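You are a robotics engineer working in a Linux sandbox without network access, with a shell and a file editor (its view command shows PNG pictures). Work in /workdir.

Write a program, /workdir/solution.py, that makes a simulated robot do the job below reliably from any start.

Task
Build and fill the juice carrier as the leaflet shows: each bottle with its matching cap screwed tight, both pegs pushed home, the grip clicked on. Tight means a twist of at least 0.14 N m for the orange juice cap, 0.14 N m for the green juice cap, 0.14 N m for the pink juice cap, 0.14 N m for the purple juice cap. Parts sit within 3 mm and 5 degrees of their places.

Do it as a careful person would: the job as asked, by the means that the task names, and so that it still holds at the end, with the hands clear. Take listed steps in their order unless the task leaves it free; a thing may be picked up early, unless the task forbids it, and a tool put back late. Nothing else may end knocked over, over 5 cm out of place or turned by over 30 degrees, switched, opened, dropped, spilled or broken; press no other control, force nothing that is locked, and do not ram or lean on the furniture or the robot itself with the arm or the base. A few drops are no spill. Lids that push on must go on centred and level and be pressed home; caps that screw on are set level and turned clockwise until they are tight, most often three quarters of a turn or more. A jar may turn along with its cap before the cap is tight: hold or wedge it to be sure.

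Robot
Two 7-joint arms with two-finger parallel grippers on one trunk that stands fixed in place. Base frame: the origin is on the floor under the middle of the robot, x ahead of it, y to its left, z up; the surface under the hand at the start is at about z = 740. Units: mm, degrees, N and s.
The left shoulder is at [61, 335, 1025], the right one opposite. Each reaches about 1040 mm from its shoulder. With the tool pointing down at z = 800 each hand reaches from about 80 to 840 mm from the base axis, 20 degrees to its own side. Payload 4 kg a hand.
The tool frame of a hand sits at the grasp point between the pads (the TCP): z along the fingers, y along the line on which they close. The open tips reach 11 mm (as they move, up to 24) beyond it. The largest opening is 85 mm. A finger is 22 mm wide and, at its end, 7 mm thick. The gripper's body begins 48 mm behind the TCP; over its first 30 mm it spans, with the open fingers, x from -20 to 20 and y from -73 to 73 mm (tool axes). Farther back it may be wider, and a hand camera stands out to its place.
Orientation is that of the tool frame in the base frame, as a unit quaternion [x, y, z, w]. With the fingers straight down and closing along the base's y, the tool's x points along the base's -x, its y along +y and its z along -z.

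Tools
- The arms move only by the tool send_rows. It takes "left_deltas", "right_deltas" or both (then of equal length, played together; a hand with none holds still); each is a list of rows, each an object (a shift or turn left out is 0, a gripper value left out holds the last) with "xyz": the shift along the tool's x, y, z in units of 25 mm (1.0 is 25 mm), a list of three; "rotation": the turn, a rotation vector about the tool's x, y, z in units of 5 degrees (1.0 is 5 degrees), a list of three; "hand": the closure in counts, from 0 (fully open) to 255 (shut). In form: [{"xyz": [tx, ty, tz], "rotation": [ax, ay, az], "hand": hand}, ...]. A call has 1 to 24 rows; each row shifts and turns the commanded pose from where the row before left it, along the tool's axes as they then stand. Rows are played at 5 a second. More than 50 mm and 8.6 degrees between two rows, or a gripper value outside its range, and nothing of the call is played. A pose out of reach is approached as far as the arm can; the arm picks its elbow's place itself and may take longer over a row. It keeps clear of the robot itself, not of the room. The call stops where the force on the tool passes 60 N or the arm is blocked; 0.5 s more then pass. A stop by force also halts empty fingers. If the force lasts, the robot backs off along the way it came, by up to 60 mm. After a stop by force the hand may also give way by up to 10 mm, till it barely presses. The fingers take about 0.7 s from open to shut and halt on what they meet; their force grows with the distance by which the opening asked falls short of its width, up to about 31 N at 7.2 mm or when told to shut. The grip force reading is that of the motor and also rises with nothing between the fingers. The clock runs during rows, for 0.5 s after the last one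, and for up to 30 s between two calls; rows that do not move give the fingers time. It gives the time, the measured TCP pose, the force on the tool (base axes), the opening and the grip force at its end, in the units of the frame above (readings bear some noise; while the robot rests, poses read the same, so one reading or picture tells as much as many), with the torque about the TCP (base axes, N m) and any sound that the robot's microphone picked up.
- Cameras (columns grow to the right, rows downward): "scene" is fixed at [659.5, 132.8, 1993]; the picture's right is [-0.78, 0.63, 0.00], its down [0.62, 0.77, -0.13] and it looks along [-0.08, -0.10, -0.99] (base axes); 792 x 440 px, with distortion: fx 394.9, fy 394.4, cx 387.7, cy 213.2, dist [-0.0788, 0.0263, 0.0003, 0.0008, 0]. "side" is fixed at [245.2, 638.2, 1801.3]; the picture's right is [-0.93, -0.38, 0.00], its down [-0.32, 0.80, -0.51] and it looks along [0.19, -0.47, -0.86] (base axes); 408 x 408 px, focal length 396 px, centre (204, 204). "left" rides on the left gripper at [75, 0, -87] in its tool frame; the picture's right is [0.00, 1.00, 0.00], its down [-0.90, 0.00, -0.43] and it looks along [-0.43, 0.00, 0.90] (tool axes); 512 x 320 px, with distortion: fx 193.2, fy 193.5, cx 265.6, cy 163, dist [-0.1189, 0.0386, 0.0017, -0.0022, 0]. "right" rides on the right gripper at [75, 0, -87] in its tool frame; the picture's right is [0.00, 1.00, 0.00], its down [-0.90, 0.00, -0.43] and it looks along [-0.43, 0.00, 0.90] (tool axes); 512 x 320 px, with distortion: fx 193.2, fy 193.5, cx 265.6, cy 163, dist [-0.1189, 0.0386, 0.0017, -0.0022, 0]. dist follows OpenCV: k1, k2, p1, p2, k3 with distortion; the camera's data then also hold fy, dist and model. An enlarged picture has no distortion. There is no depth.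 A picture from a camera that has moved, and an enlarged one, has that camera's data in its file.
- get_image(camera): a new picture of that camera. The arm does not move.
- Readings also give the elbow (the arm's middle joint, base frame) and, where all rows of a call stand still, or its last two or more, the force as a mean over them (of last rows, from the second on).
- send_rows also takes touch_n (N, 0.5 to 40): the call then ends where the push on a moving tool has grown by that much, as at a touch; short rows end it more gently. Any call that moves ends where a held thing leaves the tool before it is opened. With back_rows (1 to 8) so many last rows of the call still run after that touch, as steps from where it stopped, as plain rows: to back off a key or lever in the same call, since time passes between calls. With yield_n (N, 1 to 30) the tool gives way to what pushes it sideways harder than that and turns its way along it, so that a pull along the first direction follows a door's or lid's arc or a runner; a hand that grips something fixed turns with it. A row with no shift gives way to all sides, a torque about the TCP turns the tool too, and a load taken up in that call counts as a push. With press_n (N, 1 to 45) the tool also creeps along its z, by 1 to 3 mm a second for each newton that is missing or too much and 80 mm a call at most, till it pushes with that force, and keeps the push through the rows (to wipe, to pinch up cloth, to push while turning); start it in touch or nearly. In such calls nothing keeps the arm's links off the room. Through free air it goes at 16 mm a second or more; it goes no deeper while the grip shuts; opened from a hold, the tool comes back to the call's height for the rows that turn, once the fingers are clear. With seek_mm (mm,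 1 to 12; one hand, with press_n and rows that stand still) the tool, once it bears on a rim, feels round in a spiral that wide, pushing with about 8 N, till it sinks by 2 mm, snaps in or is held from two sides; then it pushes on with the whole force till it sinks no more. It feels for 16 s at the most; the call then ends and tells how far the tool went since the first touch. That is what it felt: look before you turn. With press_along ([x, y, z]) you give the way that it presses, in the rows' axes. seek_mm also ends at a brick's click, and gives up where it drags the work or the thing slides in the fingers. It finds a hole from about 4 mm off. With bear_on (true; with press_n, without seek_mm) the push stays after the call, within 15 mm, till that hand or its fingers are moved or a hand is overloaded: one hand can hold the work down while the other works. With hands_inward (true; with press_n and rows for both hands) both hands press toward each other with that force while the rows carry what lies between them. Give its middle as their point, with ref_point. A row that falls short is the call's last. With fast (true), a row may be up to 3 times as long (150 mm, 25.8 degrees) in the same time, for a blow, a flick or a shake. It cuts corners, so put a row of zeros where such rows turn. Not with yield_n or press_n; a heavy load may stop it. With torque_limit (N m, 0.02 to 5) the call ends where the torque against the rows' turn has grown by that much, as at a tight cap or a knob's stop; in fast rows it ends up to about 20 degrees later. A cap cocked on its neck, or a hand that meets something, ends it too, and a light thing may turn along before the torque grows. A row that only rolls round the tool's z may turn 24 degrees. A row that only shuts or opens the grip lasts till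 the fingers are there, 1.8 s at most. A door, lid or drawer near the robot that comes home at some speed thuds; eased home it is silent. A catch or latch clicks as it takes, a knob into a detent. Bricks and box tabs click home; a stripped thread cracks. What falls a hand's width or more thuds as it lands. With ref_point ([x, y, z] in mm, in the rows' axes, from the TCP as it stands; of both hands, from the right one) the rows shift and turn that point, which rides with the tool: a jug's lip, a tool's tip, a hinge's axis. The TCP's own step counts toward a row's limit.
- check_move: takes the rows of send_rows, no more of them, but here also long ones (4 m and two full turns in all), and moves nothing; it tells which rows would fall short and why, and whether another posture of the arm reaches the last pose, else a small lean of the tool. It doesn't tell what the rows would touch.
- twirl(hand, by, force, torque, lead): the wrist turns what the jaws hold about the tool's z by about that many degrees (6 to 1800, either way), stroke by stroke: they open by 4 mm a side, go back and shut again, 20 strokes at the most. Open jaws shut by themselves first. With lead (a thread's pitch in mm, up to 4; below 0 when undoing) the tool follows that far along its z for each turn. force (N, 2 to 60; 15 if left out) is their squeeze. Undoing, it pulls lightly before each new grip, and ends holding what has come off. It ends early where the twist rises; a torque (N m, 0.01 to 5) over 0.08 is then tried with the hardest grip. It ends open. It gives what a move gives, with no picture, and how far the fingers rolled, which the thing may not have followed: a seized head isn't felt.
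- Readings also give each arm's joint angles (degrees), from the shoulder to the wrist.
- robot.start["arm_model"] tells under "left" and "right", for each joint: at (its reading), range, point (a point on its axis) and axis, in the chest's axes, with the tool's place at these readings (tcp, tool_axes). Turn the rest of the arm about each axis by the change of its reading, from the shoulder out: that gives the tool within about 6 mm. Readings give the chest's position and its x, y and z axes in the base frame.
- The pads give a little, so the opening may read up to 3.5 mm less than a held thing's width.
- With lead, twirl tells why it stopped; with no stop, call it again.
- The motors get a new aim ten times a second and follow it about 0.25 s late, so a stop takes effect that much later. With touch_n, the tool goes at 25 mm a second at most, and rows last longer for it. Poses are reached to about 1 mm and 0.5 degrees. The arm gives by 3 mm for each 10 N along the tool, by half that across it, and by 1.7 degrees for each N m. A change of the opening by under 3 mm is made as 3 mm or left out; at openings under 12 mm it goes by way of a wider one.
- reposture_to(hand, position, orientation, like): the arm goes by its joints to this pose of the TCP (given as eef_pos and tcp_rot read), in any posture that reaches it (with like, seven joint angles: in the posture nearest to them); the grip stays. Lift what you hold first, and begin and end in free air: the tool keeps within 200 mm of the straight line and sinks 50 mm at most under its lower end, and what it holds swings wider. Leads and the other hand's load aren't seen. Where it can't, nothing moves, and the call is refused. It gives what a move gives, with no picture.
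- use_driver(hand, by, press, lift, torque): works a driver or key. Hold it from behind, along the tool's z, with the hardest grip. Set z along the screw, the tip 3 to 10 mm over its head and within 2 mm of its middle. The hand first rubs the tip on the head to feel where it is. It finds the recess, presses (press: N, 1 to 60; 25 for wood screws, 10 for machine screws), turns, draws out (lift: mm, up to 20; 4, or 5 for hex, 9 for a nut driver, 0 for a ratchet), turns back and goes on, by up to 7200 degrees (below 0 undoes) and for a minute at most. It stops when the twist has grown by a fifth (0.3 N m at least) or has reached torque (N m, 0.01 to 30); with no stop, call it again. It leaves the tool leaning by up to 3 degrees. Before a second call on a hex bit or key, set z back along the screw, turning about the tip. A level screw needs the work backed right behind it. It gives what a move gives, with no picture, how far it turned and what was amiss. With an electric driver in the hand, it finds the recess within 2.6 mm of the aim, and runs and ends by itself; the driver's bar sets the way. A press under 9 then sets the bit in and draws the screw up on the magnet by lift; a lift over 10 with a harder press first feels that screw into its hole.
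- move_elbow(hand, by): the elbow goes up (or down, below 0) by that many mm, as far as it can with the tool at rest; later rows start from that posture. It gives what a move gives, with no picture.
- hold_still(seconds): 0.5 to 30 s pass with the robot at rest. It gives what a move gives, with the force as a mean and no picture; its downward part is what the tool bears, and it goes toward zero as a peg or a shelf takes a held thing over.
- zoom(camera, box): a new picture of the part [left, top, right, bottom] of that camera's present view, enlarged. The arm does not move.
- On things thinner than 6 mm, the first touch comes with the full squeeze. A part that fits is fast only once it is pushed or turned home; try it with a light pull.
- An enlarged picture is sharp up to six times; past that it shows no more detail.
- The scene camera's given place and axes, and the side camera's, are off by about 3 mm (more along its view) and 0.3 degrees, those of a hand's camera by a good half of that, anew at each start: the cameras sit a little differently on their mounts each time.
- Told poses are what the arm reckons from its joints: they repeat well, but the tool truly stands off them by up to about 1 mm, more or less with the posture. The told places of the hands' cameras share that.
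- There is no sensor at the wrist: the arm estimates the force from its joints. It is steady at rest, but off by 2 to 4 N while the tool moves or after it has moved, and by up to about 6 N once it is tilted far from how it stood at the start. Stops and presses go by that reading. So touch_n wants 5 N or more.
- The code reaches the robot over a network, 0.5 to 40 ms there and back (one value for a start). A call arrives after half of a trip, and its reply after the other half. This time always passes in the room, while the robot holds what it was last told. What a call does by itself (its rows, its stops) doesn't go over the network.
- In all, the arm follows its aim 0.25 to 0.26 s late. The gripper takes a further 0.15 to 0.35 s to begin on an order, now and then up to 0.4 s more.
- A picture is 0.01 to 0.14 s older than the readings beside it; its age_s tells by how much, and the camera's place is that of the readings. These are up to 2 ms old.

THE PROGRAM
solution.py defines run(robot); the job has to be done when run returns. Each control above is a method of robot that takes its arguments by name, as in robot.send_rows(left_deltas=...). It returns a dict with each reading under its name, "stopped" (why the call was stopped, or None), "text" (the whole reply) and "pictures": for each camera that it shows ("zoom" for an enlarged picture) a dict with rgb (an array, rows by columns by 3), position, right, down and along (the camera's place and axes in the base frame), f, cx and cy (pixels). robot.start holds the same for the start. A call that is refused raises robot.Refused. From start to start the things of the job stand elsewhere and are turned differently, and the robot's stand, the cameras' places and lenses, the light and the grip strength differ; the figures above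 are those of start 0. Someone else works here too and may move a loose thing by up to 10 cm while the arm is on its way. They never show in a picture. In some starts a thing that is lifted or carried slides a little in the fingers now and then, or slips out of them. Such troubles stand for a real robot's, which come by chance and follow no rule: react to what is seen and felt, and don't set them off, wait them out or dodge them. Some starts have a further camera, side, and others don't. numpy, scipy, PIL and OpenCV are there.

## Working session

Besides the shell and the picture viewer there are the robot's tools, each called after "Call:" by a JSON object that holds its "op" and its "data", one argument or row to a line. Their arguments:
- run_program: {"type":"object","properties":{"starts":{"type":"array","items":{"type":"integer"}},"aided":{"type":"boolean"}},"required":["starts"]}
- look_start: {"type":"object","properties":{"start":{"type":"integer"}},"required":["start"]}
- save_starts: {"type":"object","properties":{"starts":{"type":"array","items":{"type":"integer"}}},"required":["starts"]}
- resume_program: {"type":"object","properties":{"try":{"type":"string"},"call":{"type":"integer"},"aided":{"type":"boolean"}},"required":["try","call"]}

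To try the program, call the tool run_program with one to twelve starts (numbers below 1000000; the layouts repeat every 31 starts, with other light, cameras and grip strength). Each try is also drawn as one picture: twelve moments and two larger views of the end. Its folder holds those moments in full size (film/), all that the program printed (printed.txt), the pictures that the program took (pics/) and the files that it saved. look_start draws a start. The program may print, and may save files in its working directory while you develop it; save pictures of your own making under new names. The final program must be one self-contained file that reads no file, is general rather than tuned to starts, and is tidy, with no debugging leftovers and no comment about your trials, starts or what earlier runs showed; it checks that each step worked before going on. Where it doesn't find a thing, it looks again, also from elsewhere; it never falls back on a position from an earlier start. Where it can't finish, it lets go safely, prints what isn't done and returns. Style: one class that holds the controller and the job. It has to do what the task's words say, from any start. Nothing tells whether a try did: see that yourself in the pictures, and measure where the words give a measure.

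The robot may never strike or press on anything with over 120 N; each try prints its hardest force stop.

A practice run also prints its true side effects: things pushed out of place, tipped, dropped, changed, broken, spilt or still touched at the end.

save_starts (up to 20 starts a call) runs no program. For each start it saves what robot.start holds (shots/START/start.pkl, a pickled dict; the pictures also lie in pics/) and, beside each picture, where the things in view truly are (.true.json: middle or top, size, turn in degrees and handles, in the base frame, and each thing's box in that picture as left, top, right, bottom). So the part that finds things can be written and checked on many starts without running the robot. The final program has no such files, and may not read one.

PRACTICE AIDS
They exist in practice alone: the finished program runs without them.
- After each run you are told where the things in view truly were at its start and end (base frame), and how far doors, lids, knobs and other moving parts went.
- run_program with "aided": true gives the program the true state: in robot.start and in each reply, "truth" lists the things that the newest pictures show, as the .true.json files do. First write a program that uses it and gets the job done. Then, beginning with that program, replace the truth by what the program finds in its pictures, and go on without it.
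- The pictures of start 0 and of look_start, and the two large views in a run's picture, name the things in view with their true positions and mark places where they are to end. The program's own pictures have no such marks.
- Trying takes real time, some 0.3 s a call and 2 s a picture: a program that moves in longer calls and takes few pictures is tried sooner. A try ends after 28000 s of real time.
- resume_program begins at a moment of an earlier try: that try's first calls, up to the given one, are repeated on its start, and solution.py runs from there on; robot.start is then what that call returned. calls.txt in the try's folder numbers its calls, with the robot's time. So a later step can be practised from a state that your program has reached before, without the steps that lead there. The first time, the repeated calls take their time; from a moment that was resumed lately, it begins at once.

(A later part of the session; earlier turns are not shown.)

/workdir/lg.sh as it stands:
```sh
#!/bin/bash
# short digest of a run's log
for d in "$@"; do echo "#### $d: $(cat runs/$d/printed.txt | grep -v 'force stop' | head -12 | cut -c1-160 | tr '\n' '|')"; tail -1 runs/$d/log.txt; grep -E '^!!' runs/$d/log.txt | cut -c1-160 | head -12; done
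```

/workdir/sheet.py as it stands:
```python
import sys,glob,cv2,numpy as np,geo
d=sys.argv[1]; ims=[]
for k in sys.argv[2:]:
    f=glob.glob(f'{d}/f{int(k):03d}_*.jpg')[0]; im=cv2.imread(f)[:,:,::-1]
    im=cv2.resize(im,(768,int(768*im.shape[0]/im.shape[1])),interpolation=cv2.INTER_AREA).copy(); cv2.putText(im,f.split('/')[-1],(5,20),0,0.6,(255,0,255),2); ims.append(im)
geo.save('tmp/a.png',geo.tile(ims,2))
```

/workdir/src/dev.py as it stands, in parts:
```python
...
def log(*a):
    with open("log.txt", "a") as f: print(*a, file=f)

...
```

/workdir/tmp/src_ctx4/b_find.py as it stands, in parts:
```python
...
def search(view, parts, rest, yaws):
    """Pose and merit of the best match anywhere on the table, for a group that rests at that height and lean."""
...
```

```bash
cd /workdir; ./lg.sh 033_start0 033_start3 033_start5 033_start6; cut -c1-220 runs/033_start6/log.txt | awk '/== green slat 2/{p=1} p' | head -60
```

```text
#### 033_start0: The carrier is done.|
== clearing the hands call 607 clock 1113.4 real 1321 cpu 117
#### 033_start3: pink bottle: the pink bottle does not go in|pink cap: the pink cap slipped out of the fingers|pink cap: the pink cap does not screw on|pink cap: the pink cap does not screw on|pink cap: the pink cap does not screw on|pink cap: the pink cap does not screw on|Not done: pink cap, orange cap, green cap, handle, peg 1, peg 2, pressing the pegs, grip, clicking the grip|
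== clearing the hands call 609 clock 1116.7 real 1327 cpu 93
!! pink bottle Setback('the pink bottle does not go in')
!! pink cap Setback('the pink cap slipped out of the fingers')
!! pink cap Setback('the pink cap does not screw on')
!! pink cap Setback('the pink cap does not screw on')
!! pink cap Setback('the pink cap does not screw on')
!! pink cap Setback('the pink cap does not screw on')
#### 033_start5: orange bottle: the orange bottle slipped out of the fingers|The carrier is done.|
== clearing the hands call 626 clock 1155.1 real 1383 cpu 126
!! orange bottle Setback('the orange bottle slipped out of the fingers')
#### 033_start6: green slat 2: the green slat 2 does not go in|green slat 2: the green slat 2 slipped out of the fingers|green slat 2: the green slat 2 is nowhere to be seen|green slat 2: the green slat 2 is nowhere to be seen|green slat 2: the green slat 2 is nowhere to be seen|Not done: green slat 2, divider, purple bottle, pink bottle, orange bottle, green bottle, purple cap, pink cap, orange cap, green cap, handle, peg 1, peg 2, pre|
== clearing the hands call 283 clock 473.0 real 463 cpu 48
!! green slat 2 Setback('the green slat 2 does not go in')
!! green slat 2 Setback('the green slat 2 slipped out of the fingers')
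!! green slat 2 Setback('the green slat 2 is nowhere to be seen')
!! green slat 2 Setback('the green slat 2 is nowhere to be seen')
!! green slat 2 Setback('the green slat 2 is nowhere to be seen')
== green slat 2 call 110 clock 194.2 real 189 cpu 24
  f035 top: lel 0.51 bab 1.04 rar 0.78 puc 0.97 pic 0.98 orc 0.82 grc 1.00 pub 0.69 pib 1.04 orb 0.82 grb 0.82 pe1 0.84 pe2 0.90 grg 1.00
  truth: green slat (380, -19, 797, 107, 0)
   take green slat 2 left [619. 204. 790.  -0.  -0. 240.] [ 13.  50.   0.  77.   0.  52. -73.]
  f036 inspect green slat 2: sup 0.98/132 col 0.99 at [618.3 204.6 752.2] -120.1 d [ 0.1 -0.7  0.1] [ 0.   0.  -0.1]
   [124] shut left 5.9 [-0.1 -1.1  2. ]
  f037 line_up base: sup 0.85/546 col 0.86 at [438.7   0.  739.3] 107.5 d [-0.1 -0.7  0.2] [-0.  0. -0.]
  f038 check_load green slat 2: sup 0.78/87 col -1.00 at [521.3  27.1 824.5] 107.9 d [-0.1 -0.3 -0.2] [0.  0.1 0.1]
   [131] stopped in row 5 (left hand): TOUCH; the commanded pose now lies on the row's line, as far [] 
   [131] lower short 23.0 [ 2.1 -1.   2. ]
   [134] stopped in row 4 (left hand): TOUCH; the commanded pose now lies on the row's line, as far [] 
   [134] lower short 17.3 [1.  0.2 1.5]
   [137] stopped in row 3 (left hand): TOUCH; the commanded pose now lies on the row's line, as far [] 
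   [137] lower short 17.3 [-1.1  0.5  0.5]
  f039 line_up base: sup 0.85/548 col 0.86 at [ 4.389e+02 -4.000e-01  7.392e+02] 107.4 d [-0.4 -0.  -0. ] [-0.   0.  -0.1]
  f040 check_load green slat 2: sup 0.94/84 col -1.00 at [521.4  30.5 821.4] 107.6 d [ 4.2 -0.1 -3.1] [ 0.  -8.1 -0.2]
  f041 line_up base: sup 0.83/503 col 0.93 at [439.2  -0.9 739.8] 107.4 d [-0.6 -0.1  0.6] [-0. -0. -0.]
  f042 check_load green slat 2: sup 0.96/85 col -1.00 at [522.   26.2 824.9] 107.6 d [-0.   0.1 -0.1] [-0.  -0.1 -0. ]
   [146] stopped in row 5 (left hand): TOUCH; the commanded pose now lies on the row's line, as far [] 
   [146] lower short 21.1 [-0.2  0.6  1. ]
   [149] stopped in row 3 (left hand): TOUCH; the commanded pose now lies on the row's line, as far [] 
   [149] lower short 16.9 [0.8 0.4 1. ]
   [152] stopped in row 3 (left hand): TOUCH; the commanded pose now lies on the row's line, as far [] 
   [152] lower short 12.6 [0.  0.3 0.6]
  f043 line_up base: sup 0.86/491 col 0.93 at [439.6  -2.8 739.8] 107.1 d [-2.   0.1 -0.1] [-0.  -0.  -0.3]
  f044 check_load green slat 2: sup 1.00/80 col -1.00 at [520.7  29.6 827.7] 107.3 d [4.2 0.2 1.6] [ 0.  -8.7 -0. ]
  f045 line_up base: sup 0.88/451 col 0.72 at [440.   -2.8 739.9] 107.1 d [-0.1 -0.4  0.2] [-0. -0. -0.]
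  f046 check_load green slat 2: sup 0.89/94 col -1.00 at [523.3  23.5 826.2] 107.3 d [ 0.1 -0.3  0.3] [ 0.  -0.1 -0.1]
   [161] stopped in row 4 (left hand): TOUCH; the commanded pose now lies on the row's line, as far [] 
   [161] lower short 22.1 [ 0.2 -0.7  1.1]
   [164] stopped in row 3 (left hand): TOUCH; the commanded pose now lies on the row's line, as far [] 
   [164] lower short 18.6 [ 0.8 -0.3  0.7]
   [167] stopped in row 4 (left hand): TOUCH; the commanded pose now lies on the row's line, as far [] 
   [167] lower short 12.5 [0.7 0.5 1.3]
!! green slat 2 Setback('the green slat 2 does not go in')
== drawing back call 168 clock 283.4 real 295 cpu 30
  f047 check_load green slat 2: sup 0.92/85 col -1.00 at [618.9 203.7 771.7] -120.4 d [-0.1  0.1 -0.1] [-0.   0.1  0.2]
   [173] lower short 4.9 [-2.  -2.9  8.3]
== green slat 2 call 175 clock 295.2 real 309 cpu 30
  f048 top: lel 0.51 bab 1.07 rar 0.61 puc 0.97 pic 0.95 orc 0.81 grc 1.01 pub 0.69 pib 1.01 orb 0.82 grb 0.81 pe1 0.84 pe2 0.90 grg 1.00
  truth: carrier base (440, -4, 779, -73, 0); plain slat (381, -22, 767, 107, 0); green slat (381, -22, 797, 107, 0); plain slat+ (500, 14, 767, 107, 0); green slat+ (605, 209, 763, -120, 130)
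   take green slat 2 left [620. 202. 790.   0.  -0. 240.] [ 13.  51.   0.  77.   0.  52. -73.]
  f049 inspect green slat 2: sup 0.81/132 col 0.54 at [618.2 204.5 752.2] -120.0 d [-1.2 -2.6 -0. ] [ 0.   0.  -0.1]
   [188] shut left 6.9 [-1.   0.9  7.7]
   [189] stopped in row 4 (left hand): the held thing left the tool; the commanded pose is now the  [] [[24.3, 49.3, 22.1, 77.5, -19.9, 56.9, -58.4]]
!! green slat 2 Setback('the green slat 2 slipped out of the fingers')
== drawing back call 189 clock 314.6 real 331 cpu 34
== green slat 2 call 190 clock 315.9 real 332 cpu 34
  f050 top: lel 0.51 bab 1.07 rar 0.67 gr2 0.04 AT [685, 259, 740] 2 d999 puc 0.97 pic 0.97 orc 0.81 grc 1.02 pub 0.69 pib 1.02 orb 0.82 grb 0.81 pe1 0.83 pe2 0.91 grg 1.00 gr2 0.06 AT [577, 123, 740] 85 d999 gr2 0.00 AT
  truth: green slat+ (608, 207, 763, -120, 130); cross divider (681, 169, 782, -120, 0); handle board (716, 149, 844, -120, 0)
!! green slat 2 Setback('the green slat 2 is nowhere to be seen')
== drawing back call 221 clock 369.5 real 377 cpu 39
== green slat 2 call 221 clock 369.5 real 377 cpu 39
  f051 top: lel 0.51 bab 1.07 rar 0.66 gr2 0.04 AT [685, 259, 740] 1 d999 puc 0.97 pic 1.02 orc 0.81 grc 1.02 pub 0.69 pib 1.02 orb 0.82 grb 0.82 pe1 0.85 pe2 0.92 grg 1.01 gr2 0.05 AT [582, 123, 740] 95 d999 gr2 0.00 AT
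!! green slat 2 Setback('the green slat 2 is nowhere to be seen')
== drawing back call 252 clock 421.4 real 420 cpu 43
== green slat 2 call 252 clock 421.4 real 420 cpu 43
  f052 top: lel 0.51 bab 1.07 rar 0.67 gr2 0.04 AT [684, 260, 740] 0 d999 puc 0.97 pic 0.98 orc 0.83 grc 1.00 pub 0.69 pib 1.01 orb 0.81 grb 0.82 pe1 0.84 pe2 0.89 grg 1.01 gr2 0.07 AT [575, 181, 740] 97 d999 gr2 0.00 AT
!! green slat 2 Setback('the green slat 2 is nowhere to be seen')
== drawing back call 283 clock 473.0 real 463 cpu 48
```

View /workdir/runs/033_start0/film.png

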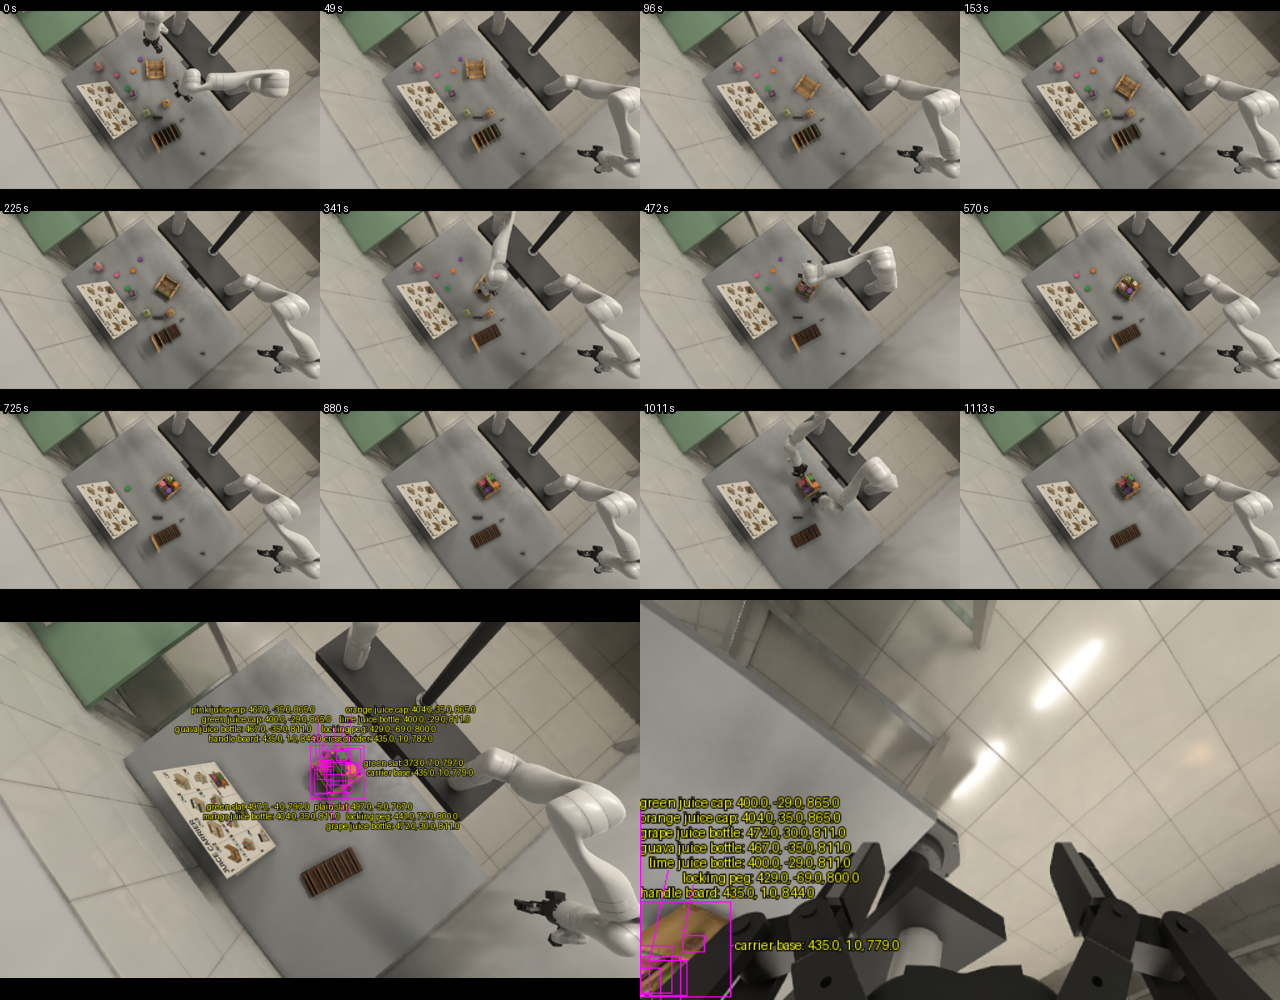

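```bash
cd /workdir && cut -c1-210 runs/033_start3/log.txt | sed 's/; the commanded pose now lies.*//' | awk '/== pink bottle/{p=1} p' | grep -v " top: " | head -135
```

```text
== pink bottle call 187 clock 344.3 real 335 cpu 41
  truth: grape juice bottle (559, 64, 811, 109, 0)
   take pink bottle right [ 620. -233.  866.   -0.   -0. -223.] [ 10.  44.   0.  75.   0.  61. -53.]
  f058 inspect pink bottle: sup 0.70/164 col 0.55 at [ 622.8 -233.1  740.1] 17.6 d [ 2.9 -1.3  0.1] [ 0.  -0.   0.3]
   [198] shut right 28.9 [ 0.8  1.7 -0.3]
  f059 line_up base: sup 0.85/265 col 0.90 at [537.1  21.9 739.2] -71.8 d [-0.2  0.1 -0.3] [ 0.  -0.  -0.1]
  f060 check_load pink bottle: sup 0.76/148 col -1.00 at [577.8   2.5 826.3] 18.4 d [0.2 0.3 0.8] [ 1.6  0.8 -0.1]
   [205] lower short 0.3 [-0.2  0.4 -1.7]
   [208] stopped in row 2 (right hand): TOUCH
   [208] lower short 6.0 [-1.6  0.2 -0.7]
   [211] stopped in row 2 (right hand): TOUCH
   [211] lower short 6.0 [-1.5 -0.6 -1. ]
   [214] lower short 6.0 [ 0.1 -1.3  8.1]
  f061 line_up base: sup 0.82/250 col 0.88 at [536.2  22.2 739.4] -72.3 d [-0.6 -0.8  0.2] [ 0.  -0.  -0.5]
  f062 check_load pink bottle: sup 0.74/148 col -1.00 at [577.7   3.  825.5] 18.5 d [-0.3  0.4  0.3] [ 0.2  0.1 -0.1]
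   [221] lower short -0.2 [-1.4 -0.9 -1.9]
   [224] lower short 6.1 [-0.8 -4.1  6.7]
   [227] stopped in row 2 (right hand): TOUCH
   [227] lower short 6.0 [ 0.1 -0.4 -1.2]
   [230] lower short 6.0 [ 1.7 -1.   8.1]
  f063 line_up base: sup 0.80/245 col 0.87 at [535.2  22.  739.2] -72.7 d [-0.1 -1.  -0.1] [ 0.  -0.  -0.4]
  f064 check_load pink bottle: sup 0.70/148 col -1.00 at [578.    1.  824.9] 17.4 d [-0.4 -0.1 -0.1] [-0.   0.1 -0. ]
   [237] lower short 0.0 [-0.3 -0.1  0.6]
   [240] stopped in row 2 (right hand): TOUCH
   [240] lower short 6.2 [ 0.3 -0.3 -0.3]
   [243] lower short 6.3 [ 0.3 -1.   7. ]
   [246] stopped in row 2 (right hand): TOUCH
   [246] lower short 6.1 [-1.4  0.4 -0.4]
!! pink bottle Setback('the pink bottle does not go in')
== drawing back call 247 clock 446.7 real 472 cpu 45
  f065 check_load pink bottle: sup 0.55/148 col -1.00 at [ 622.3 -232.4  759.5] 17.4 d [-0.   0.6 -0.2] [0.3 0.1 0. ]
   [251] stopped in row 5 (right hand): TOUCH
   [251] lower short 5.4 [ 0.8 -0.5 -1.4]
== pink bottle call 253 clock 455.2 real 482 cpu 45
  truth: carrier base (535, 22, 779, -73, 0); plain slat (595, 40, 767, -73, 0); green slat (595, 41, 797, -73, 0); plain slat+ (475, 3, 767, -73, 0); green slat+ (475, 3, 797, -73, 0); cross divider (535, 22, 
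   take pink bottle right [ 623. -232.  866.    0.   -0. -223.] [ 10.  45.   0.  74.   0.  61. -53.]
  f067 inspect pink bottle: sup 0.74/168 col 0.52 at [ 622.5 -232.4  740.3] 14.2 d [-0.6 -0.   0.2] [ 0.  -0.  -3.2]
   [263] shut right 28.9 [ 0.5  0.  -0.1]
  f068 line_up base: sup 0.88/312 col 0.57 at [534.7  21.7 739.1] -72.7 d [ 0.1 -0.6 -0.1] [0. 0. 0.]
  f069 check_load pink bottle: sup 0.75/147 col -1.00 at [577.6   2.5 826.6] 106.9 d [ 0.5 -0.8  0.2] [-0.4 -0.3 -0.1]
   [270] lower short 0.7 [-0.5 -0.1 -2.1]
   [273] lower short 2.4 [0.  0.2 1.6]
  f070 misfit base: sup 0.87/454 col 0.54 at [534.6  21.8 739.4] -72.7 d [-0.1 -0.   0.2] [0. 0. 0.]
  f071 misfit pink bottle: sup 0.83/132 col 0.53 at [576.1   1.1 752.7] 106.3 d [-0.1 -0.3  1.3] [-0.7 -0.4 -1. ]
== orange bottle call 276 clock 493.5 real 523 cpu 49
  truth: guava juice bottle (575, 0, 811, -73, 0)
   take orange bottle left [330. 149. 866.   0.  -0.  60.] [ 35.  19.   0. 124.   0.  38.  86.]
  f073 inspect orange bottle: sup 0.64/163 col 0.47 at [329.4 149.7 740.2] 0.6 d [-1.1  0.3  0.2] [ 0.  -0.   0.8]
   [286] shut left 28.9 [0.2 0.  1.9]
  f074 line_up base: sup 0.90/299 col 0.70 at [534.3  21.4 739.5] -72.7 d [ 0.3 -0.4  0.2] [-0.  0. -0.]
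  f075 check_load orange bottle: sup 0.71/146 col -1.00 at [494.3  43.3 825.7] 17.1 d [0.1 0.1 0.9] [ 0.1  0.  -0.1]
   [293] lower short 0.4 [-0.7 -0.7  1. ]
   [296] lower short 2.4 [-0.5  0.9  4.1]
  f076 misfit base: sup 0.88/330 col 0.69 at [534.2  21.4 739.7] -72.7 d [-0.1 -0.1  0.2] [-0.  0. -0.]
  f077 misfit orange bottle: sup 0.71/146 col 0.58 at [493.9  42.4 751.9] 16.0 d [ 0.9 -0.1  0.3] [-0.1 -0.3 -1.2]
== green bottle call 299 clock 534.5 real 565 cpu 53
  truth: mango juice bottle (493, 43, 811, 108, 0)
   take green bottle left [774. 121. 865.  -6. -14. 154.] [16. 59.  0. 45. -3. 61. 11.]
  f079 inspect green bottle: sup 0.81/77 col 0.58 at [777.2 120.  740.1] 64.7 d [0.5 0.5 0.1] [0.  0.  0.2]
   [309] shut left 27.9 [-0.3  1.3  1.8]
  f080 line_up base: sup 0.90/181 col 0.91 at [534.4  21.6 739.6] -72.7 d [-0.1  0.2 -0.1] [ 0. -0.  0.]
  f081 check_load green bottle: sup 0.66/64 col -1.00 at [512.8 -19.1 824.5] 17.5 d [ 0.1 -0.8 -0.8] [-0.3 -0.   0. ]
   [316] lower short -0.6 [ 1.3 -0.8 -0.1]
   [319] lower short 0.7 [0.3 0.2 4.6]
  f082 misfit base: sup 0.79/216 col 0.71 at [534.7  21.4 739.8] -72.7 d [0.3 0.2 0.3] [0. 0. 0.]
  f083 misfit green bottle: sup 0.87/77 col 0.52 at [513.6 -18.7 756.7] 17.2 d [ 1.1 -0.1  4.8] [ 0.3 -0.  -0. ]
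== purple cap call 322 clock 576.9 real 609 cpu 59
  truth: lime juice bottle (513, -18, 811, -163, 0)
   take purple cap right [ 552. -422.  765.   -0.    0. -240.] [-10.  46.   0.  95.   0.  39. -50.]
  f085 inspect purple cap: sup 0.56/77 col 1.00 at [ 556.6 -422.7  740.3] 0.0 d [ 4.2 -0.7  0.3] [0. 0. 0.]
   [332] shut right 36.8 [ 0.4 -0.9 -0.4]
  f086 line_up base: sup 0.77/205 col 0.75 at [534.5  21.8 739.8] -72.7 d [-0.4 -0.1 -0.1] [ 0.  0. -0.]
  f087 line_up purple bottle: sup 0.66/67 col 0.42 at [556.4  63.  751.7] 107.8 d [ 0.8  0.  -0. ] [0.  0.  0.5]
  f088 check_load purple cap: sup 0.97/60 col -1.00 at [569.4  23.4 886.3] 167.1 d [-0.   0.1 -0. ] [0.1 0.1 0. ]
   [338] lower short 1.2 [0.6 0.8 0.6]
   [341] lower short 2.2 [-0.1 -0.1  1.6]
   [342] stopped in row 4 (right hand): TOUCH
   [342] lower short 8.6 [-0.6 -0.4  1.6]
   [343] twirl 900 the twist at the wrist rose to the torque asked for 449.0 ['fingers rolled: 449.0', 'strokes: 5']
   [344] shut right 36.8 [-0.2 -0.2  0.2]
   [345] press [([558.4, 62.6, 884.4], [-1.6, -0.2, 9.1], 0.26)]
  f089 inspect base: sup 0.89/368 col 0.62 at [534.5  22.1 739.2] -72.8 d [-0.2  0.1 -0.6] [ 0.   0.  -0.1]
== pink cap call 350 clock 667.0 real 728 cpu 65
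  truth: grape juice bottle (558, 63, 811, 106, 0)
   take pink cap right [ 722. -281.  765.   -0.   -0. -180.] [ 5. 64.  0. 51.  0. 65. -5.]
  f091 inspect pink cap: sup 0.56/77 col 1.00 at [ 725.6 -280.5  740.1] 0.0 d [3.9 0.5 0.1] [-0.  0.  0.]
   [361] shut right 36.4 [1.2 1.7 1.5]
   [363] stopped in row 14 (right hand): the held thing left the tool; the commanded pose is now th [] [[22.0, 50.8, -2.1, 58.3, 2.1, 71.0, 79.3]]
!! pink cap Setback('the pink cap slipped out of the fingers')
== drawing back call 363 clock 691.4 real 751 cpu 68
== pink cap call 364 clock 692.7 real 752 cpu 68
  truth: orange juice cap (738, -69, 747, -85, 0); pink juice cap (758, -96, 754, 106, 154)
   take pink cap right [ 751.  -91.  768.  -15.  -18. -220.] [ 29.  68.   0.  47.  26.  59. -81.]
  f093 inspect pink cap: sup 0.46/41 col 0.96 at [757.8 -94.3 740.1] -0.0 d [2.  1.5 0.1] [-0.  0. -0.]
   [374] shut right 37.6 [ 0.5 -0.1 -0.1]
  f094 check_load pink cap: sup 0.62/45 col -1.00 at [ 656.8 -198.7  766.3] 90.0 d [ 1.4 -1.6  5.8] [2.2 2.6 0. ]
   [379] stopped in row 5 (right hand): TOUCH
   [379] lower short 5.6 [-0.4  1.5 -1.2]
   take pink cap right [ 651. -205.  765.    0.    0. -240.] [ 12.  56.   0.  70.  -0.  54. -72.]
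  f096 inspect pink cap: sup 0.45/77 col 0.87 at [ 653.3 -204.5  740.1] 90.0 d [ 0.8 -2.5  0.1] [ 0. -0. -0.]
   [391] shut right 36.4 [0.7 0.8 0. ]
  f097 line_up base: sup 0.64/294 col 0.39 at [534.8  21.9 739.2] -72.7 d [ 0.3  0.3 -0.1] [-0.  -0.   0.1]
  f098 line_up pink bottle: sup 0.65/91 col 0.55 at [5.760e+02 7.000e-01 7.513e+02] 107.3 d [-0.5  0.2  0.1] [-0. -0.  0.]
  f099 check_load pink cap: sup 0.79/58 col -1.00 at [605.7 -25.4 885.3] -72.8 d [-0.1  0.2  0.3] [ 0. -0.  0.]
   [397] lower short -0.6 [0.  0.8 1.3]
   [399] stopped in row 14 (right hand): TOUCH
   [402] stopped in row 3 (right hand): TOUCH
   [402] lower short 9.3 [1.1 0.7 1.1]
   [405] stopped in row 3 (right hand): TOUCH
   [405] lower short 9.3 [ 0.4 -0.1  0.8]
  f100 line_up base: sup 0.65/289 col 0.38 at [534.7  21.8 739. ] -72.8 d [ 0.  -0.2 -0.1] [-0. -0. -0.]
  f101 line_up pink bottle: sup 0.65/86 col 0.55 at [5.757e+02 5.000e-01 7.513e+02] 107.4 d [-0.1  0.2  0.1] [-0.  -0.   0.2]
  f102 check_load pink cap: sup 0.93/67 col -1.00 at [606.5 -28.2 883.5] -72.8 d [ 0.8  0.6 -1.2] [ 1.4 -2.3  0. ]
   [410] lower short 0.5 [0.  2.3 0.9]
   [415] stopped in row 3 (right hand): TOUCH
   [415] lower short 8.0 [-0.2 -0.4  1.4]
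   [418] stopped in row 3 (right hand): TOUCH
   [418] lower short 8.0 [ 0.4 -0.7  0.3]
  f103 line_up base: sup 0.73/336 col 0.40 at [534.7  21.7 739.1] -72.7 d [0.1 0.  0.1] [-0.  -0.   0.1]
  f104 line_up pink bottle: sup 0.60/82 col 0.55 at [5.760e+02 3.000e-01 7.515e+02] 107.5 d [-0.1 -0.1  0.1] [-0. -0. -0.]
  f105 check_load pink cap: sup 0.95/65 col -1.00 at [605.9 -27.6 884.4] -72.7 d [0.6 0.4 0. ] [ 1.2 -2.1  0. ]
   [423] lower short -0.5 [0.  0.3 0.5]
   [428] stopped in row 3 (right hand): TOUCH
   [428] lower short 7.7 [-2.3  0.4  1.4]
   [431] stopped in row 3 (right hand): TOUCH
   [431] lower short 7.7 [-0.8 -0.2  2.7]
!! pink cap Setback('the pink cap does not screw on')
== drawing back call 432 clock 809.5 real 899 cpu 78
  f106 check_load pink cap: sup 0.79/63 col -1.00 at [ 654.6 -205.6  762.2] 90.3 d [-1.3 -0.9  2.7] [ 0.3 -0.6 -0. ]
   [437] lower short 3.0 [-1.2 -0.6  5.9]
== pink cap call 439 clock 822.8 real 916 cpu 78
  truth: pink juice cap (653, -204, 747, -161, 180)
   take pink cap right [ 653. -205.  765.    0.   -0. -240.] [ 12.  56.   0.  69.   0.  54. -73.]
  f108 inspect pink cap: sup 0.42/77 col 0.87 at [ 652.8 -204.4  740.1] 89.8 d [0.1 0.4 0. ] [ 0. -0.  0.]
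   [449] shut right 36.4 [0.2 0.  0.6]
```

```bash
cd /workdir && grep -E "calibrated|truth: carrier" runs/033_start6/log.txt | cut -c1-150; python3 sheet.py runs/033_start6 37 38 40 42 47 49
```

```text
   calibrated left [-2.   0.1 -1.6] [-0.07 -0.    0.01] [ 4.384e+02 -6.000e-01  7.397e+02]
   calibrated right [2.5 1.  1.1] [-0.02 -0.06 -0.03] [4.392e+02 4.000e-01 7.399e+02]
  truth: carrier base (439, 0, 779, -72, 0)
  truth: carrier base (440, -4, 779, -73, 0); plain slat (381, -22, 767, 107, 0); green slat (381, -22, 797, 107, 0); plain slat+ (500, 14, 767, 107, 
```

View /workdir/tmp/a.png

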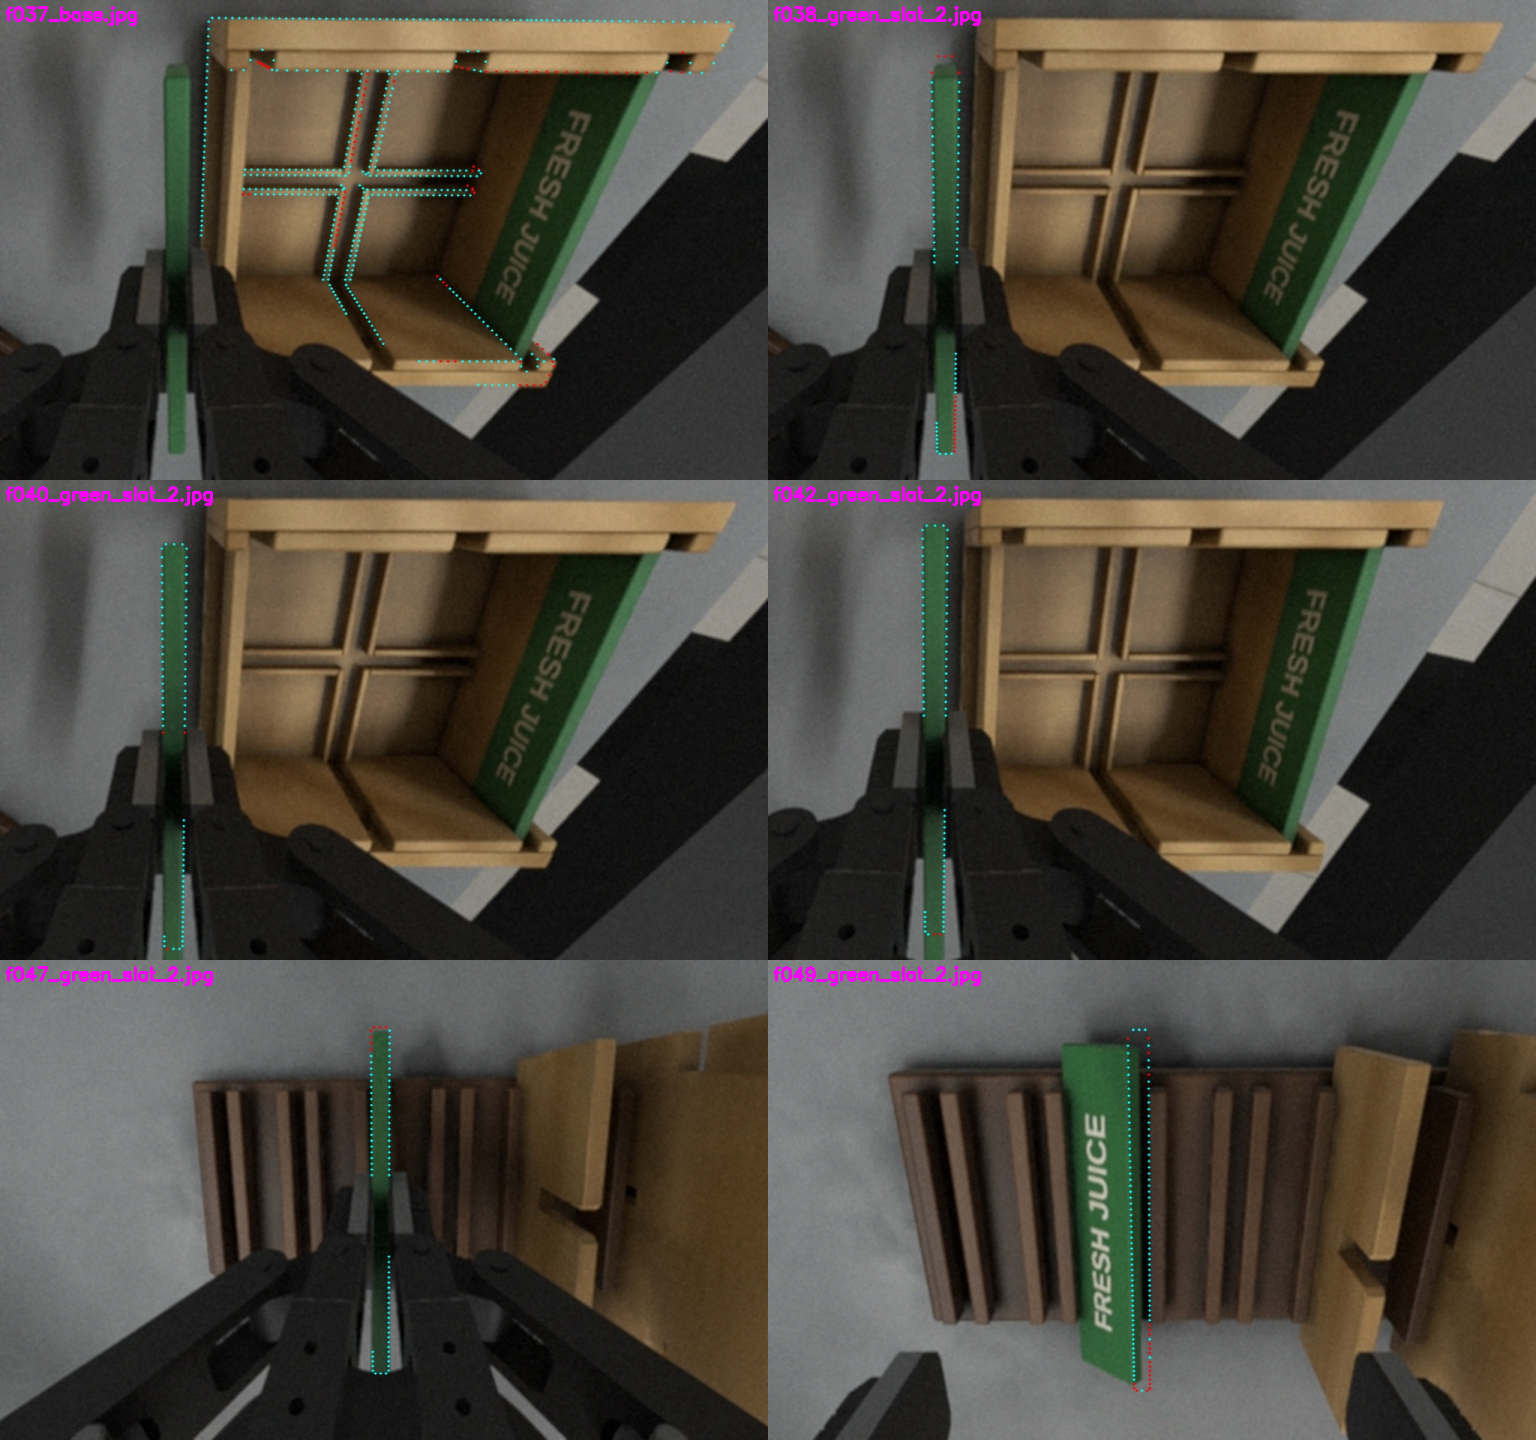

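```bash
cd /workdir && cut -c1-230 runs/033_start5/log.txt | sed 's/; the commanded pose now lies.*//' | awk '/== orange bottle/{p=1} p' | head -22; python3 - <<'E'
import re,glob
for d in ('033_start0','033_start3','033_start5','033_start6'):
    print(d)
    for l in open(f'/workdir/runs/{d}/log.txt'):
        m=re.search(r'(f\d+) check_load (.*): sup (\S+).* d \[(.*?)\] \[(.*?)\]',l)
        if m:
            a=[float(x) for x in m[4].split()]; b=[float(x) for x in m[5].split()]
            if max(map(abs,a))>1.2 or max(map(abs,b))>1.2 or float(m[3].split('/')[0])<0.6: print('  ',m[1],m[2],m[3],a,b)
E
python3 sheet.py runs/033_start3 60 69 93 94 96 99
```

```text
== orange bottle call 224 clock 368.7 real 373 cpu 45
  f062 top: lel 0.49 bab 0.67 rar 0.90 puc 1.03 pic 0.96 orc 0.82 grc 1.00 orb 0.92 grb 0.69 pe1 0.95 pe2 0.87 grg 0.80
  truth: guava juice bottle (500, -59, 811, -73, 0)
   take orange bottle left [746.  16. 865.  -4. -14. 163.] [ 26.  61.   0.  41.   3.  63. -10.]
  f063 inspect orange bottle: sup 0.83/77 col 0.55 at [747.5  16.2 740.2] 44.1 d [-0.6  2.7  0.2] [0.  0.  1.2]
   [238] shut left 28.8 [0.2 2.6 2.9]
   [239] stopped in row 4 (left hand): the held thing left the tool; the commanded pose is now the  [] [[28.8, 59.4, 10.6, 39.9, -7.4, 66.3, -6.4]]
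!! orange bottle Setback('the orange bottle slipped out of the fingers')
== drawing back call 239 clock 393.9 real 396 cpu 49
== orange bottle call 240 clock 395.2 real 398 cpu 49
  f064 top: lel 0.49 bab 0.68 rar 0.89 puc 1.02 pic 0.98 orc 0.82 grc 0.97 orb 0.92 AT [740, 10, 740] 39 d999 grb 0.67 pe1 0.93 pe2 0.83 grg 0.80
  truth: mango juice bottle (737, 11, 799, -140, 0)
   take orange bottle left [736.  11. 865.  -5. -14. 159.] [26. 60.  0. 44.  2. 61. -6.]
  f065 inspect orange bottle: sup 0.82/77 col 0.55 at [737.   11.5 739.9] 39.5 d [-1.1  3.1 -0.1] [-0.   0.   0.1]
   [255] shut left 28.8 [0.2 0.5 3.2]
  f066 line_up base: sup 0.78/394 col 0.77 at [457.5 -39.5 739.7] -72.1 d [0.5 0.  0.4] [-0.   0.   0.3]
  f067 check_load orange bottle: sup 0.66/91 col -1.00 at [417.6 -18.1 825.7] 17.5 d [ 0.9 -0.8  0.2] [-0.5 -0.5 -0. ]
   [262] lower short -0.2 [ 0.5 -0.3  0.6]
   [265] lower short 1.4 [-0.6 -0.1  4.2]
  f068 misfit base: sup 0.82/405 col 0.65 at [457.8 -38.9 740. ] -72.4 d [-0.4  0.5  0.2] [-0.   0.  -0.2]
  f069 misfit orange bottle: sup 0.89/76 col 0.55 at [414.7 -19.6 755.8] 18.3 d [-2.1 -0.6  3.9] [0.3 0.4 0.7]
== green bottle call 268 clock 441.8 real 451 cpu 56
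033_start0
   f004 orange bottle 0.81/144 [1.1, -0.7, -5.0] [-0.2, 0.2, 0.0]
   f007 base 0.87/586 [0.6, 0.3, -2.1] [0.0, -0.6, -0.2]
   f060 pink bottle 0.73/108 [-1.4, -2.9, 0.0] [-1.8, 0.8, 0.0]
   f085 pink cap 0.96/68 [-0.4, -0.9, -0.5] [-2.2, 1.3, 0.0]
   f097 green cap 0.95/65 [-1.4, 1.1, -1.6] [1.4, 2.4, -0.0]
   f128 grip 0.94/95 [0.9, 0.2, -1.3] [0.0, -2.7, -0.0]
033_start3
   f060 pink bottle 0.76/148 [0.2, 0.3, 0.8] [1.6, 0.8, -0.1]
   f065 pink bottle 0.55/148 [-0.0, 0.6, -0.2] [0.3, 0.1, 0.0]
   f094 pink cap 0.62/45 [1.4, -1.6, 5.8] [2.2, 2.6, 0.0]
   f102 pink cap 0.93/67 [0.8, 0.6, -1.2] [1.4, -2.3, 0.0]
   f105 pink cap 0.95/65 [0.6, 0.4, 0.0] [1.2, -2.1, 0.0]
   f106 pink cap 0.79/63 [-1.3, -0.9, 2.7] [0.3, -0.6, -0.0]
   f111 pink cap 0.90/59 [0.8, 0.7, -0.6] [1.5, -2.6, -0.0]
   f117 pink cap 0.90/63 [0.3, 0.2, 0.1] [1.3, -2.2, -0.0]
   f120 pink cap 0.90/62 [-0.0, 0.0, -0.0] [1.2, -2.1, -0.0]
   f126 pink cap 0.92/59 [-0.5, 0.6, -0.4] [2.5, 1.5, -0.0]
   f132 pink cap 0.89/63 [-0.2, 0.3, 0.1] [2.3, 1.3, -0.0]
   f133 pink cap 0.90/63 [0.3, -0.8, 1.3] [0.1, 0.1, 0.0]
   f138 pink cap 0.91/57 [0.5, 0.5, -0.6] [1.3, -2.2, -0.0]
   f144 pink cap 0.90/62 [0.3, 0.4, 0.0] [1.1, -1.8, -0.0]
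   f145 pink cap 0.83/63 [-0.7, -0.6, 1.4] [-0.2, 0.3, 0.0]
033_start5
   f057 pink bottle 0.74/144 [-0.2, 1.9, -3.5] [-0.5, 0.0, -0.0]
   f086 pink cap 0.99/68 [-0.4, 0.8, -5.8] [1.5, 0.9, -0.0]
   f116 peg 1 0.69/35 [2.2, 0.0, 1.7] [-0.0, -0.8, -0.0]
   f123 peg 2 0.78/37 [1.1, 0.0, -0.0] [0.0, -2.0, -0.0]
033_start6
   f032 green slat 1 0.89/93 [2.0, -0.7, -2.7] [0.1, -1.1, -0.0]
   f040 green slat 2 0.94/84 [4.2, -0.1, -3.1] [0.0, -8.1, -0.2]
   f044 green slat 2 1.00/80 [4.2, 0.2, 1.6] [0.0, -8.7, -0.0]
```

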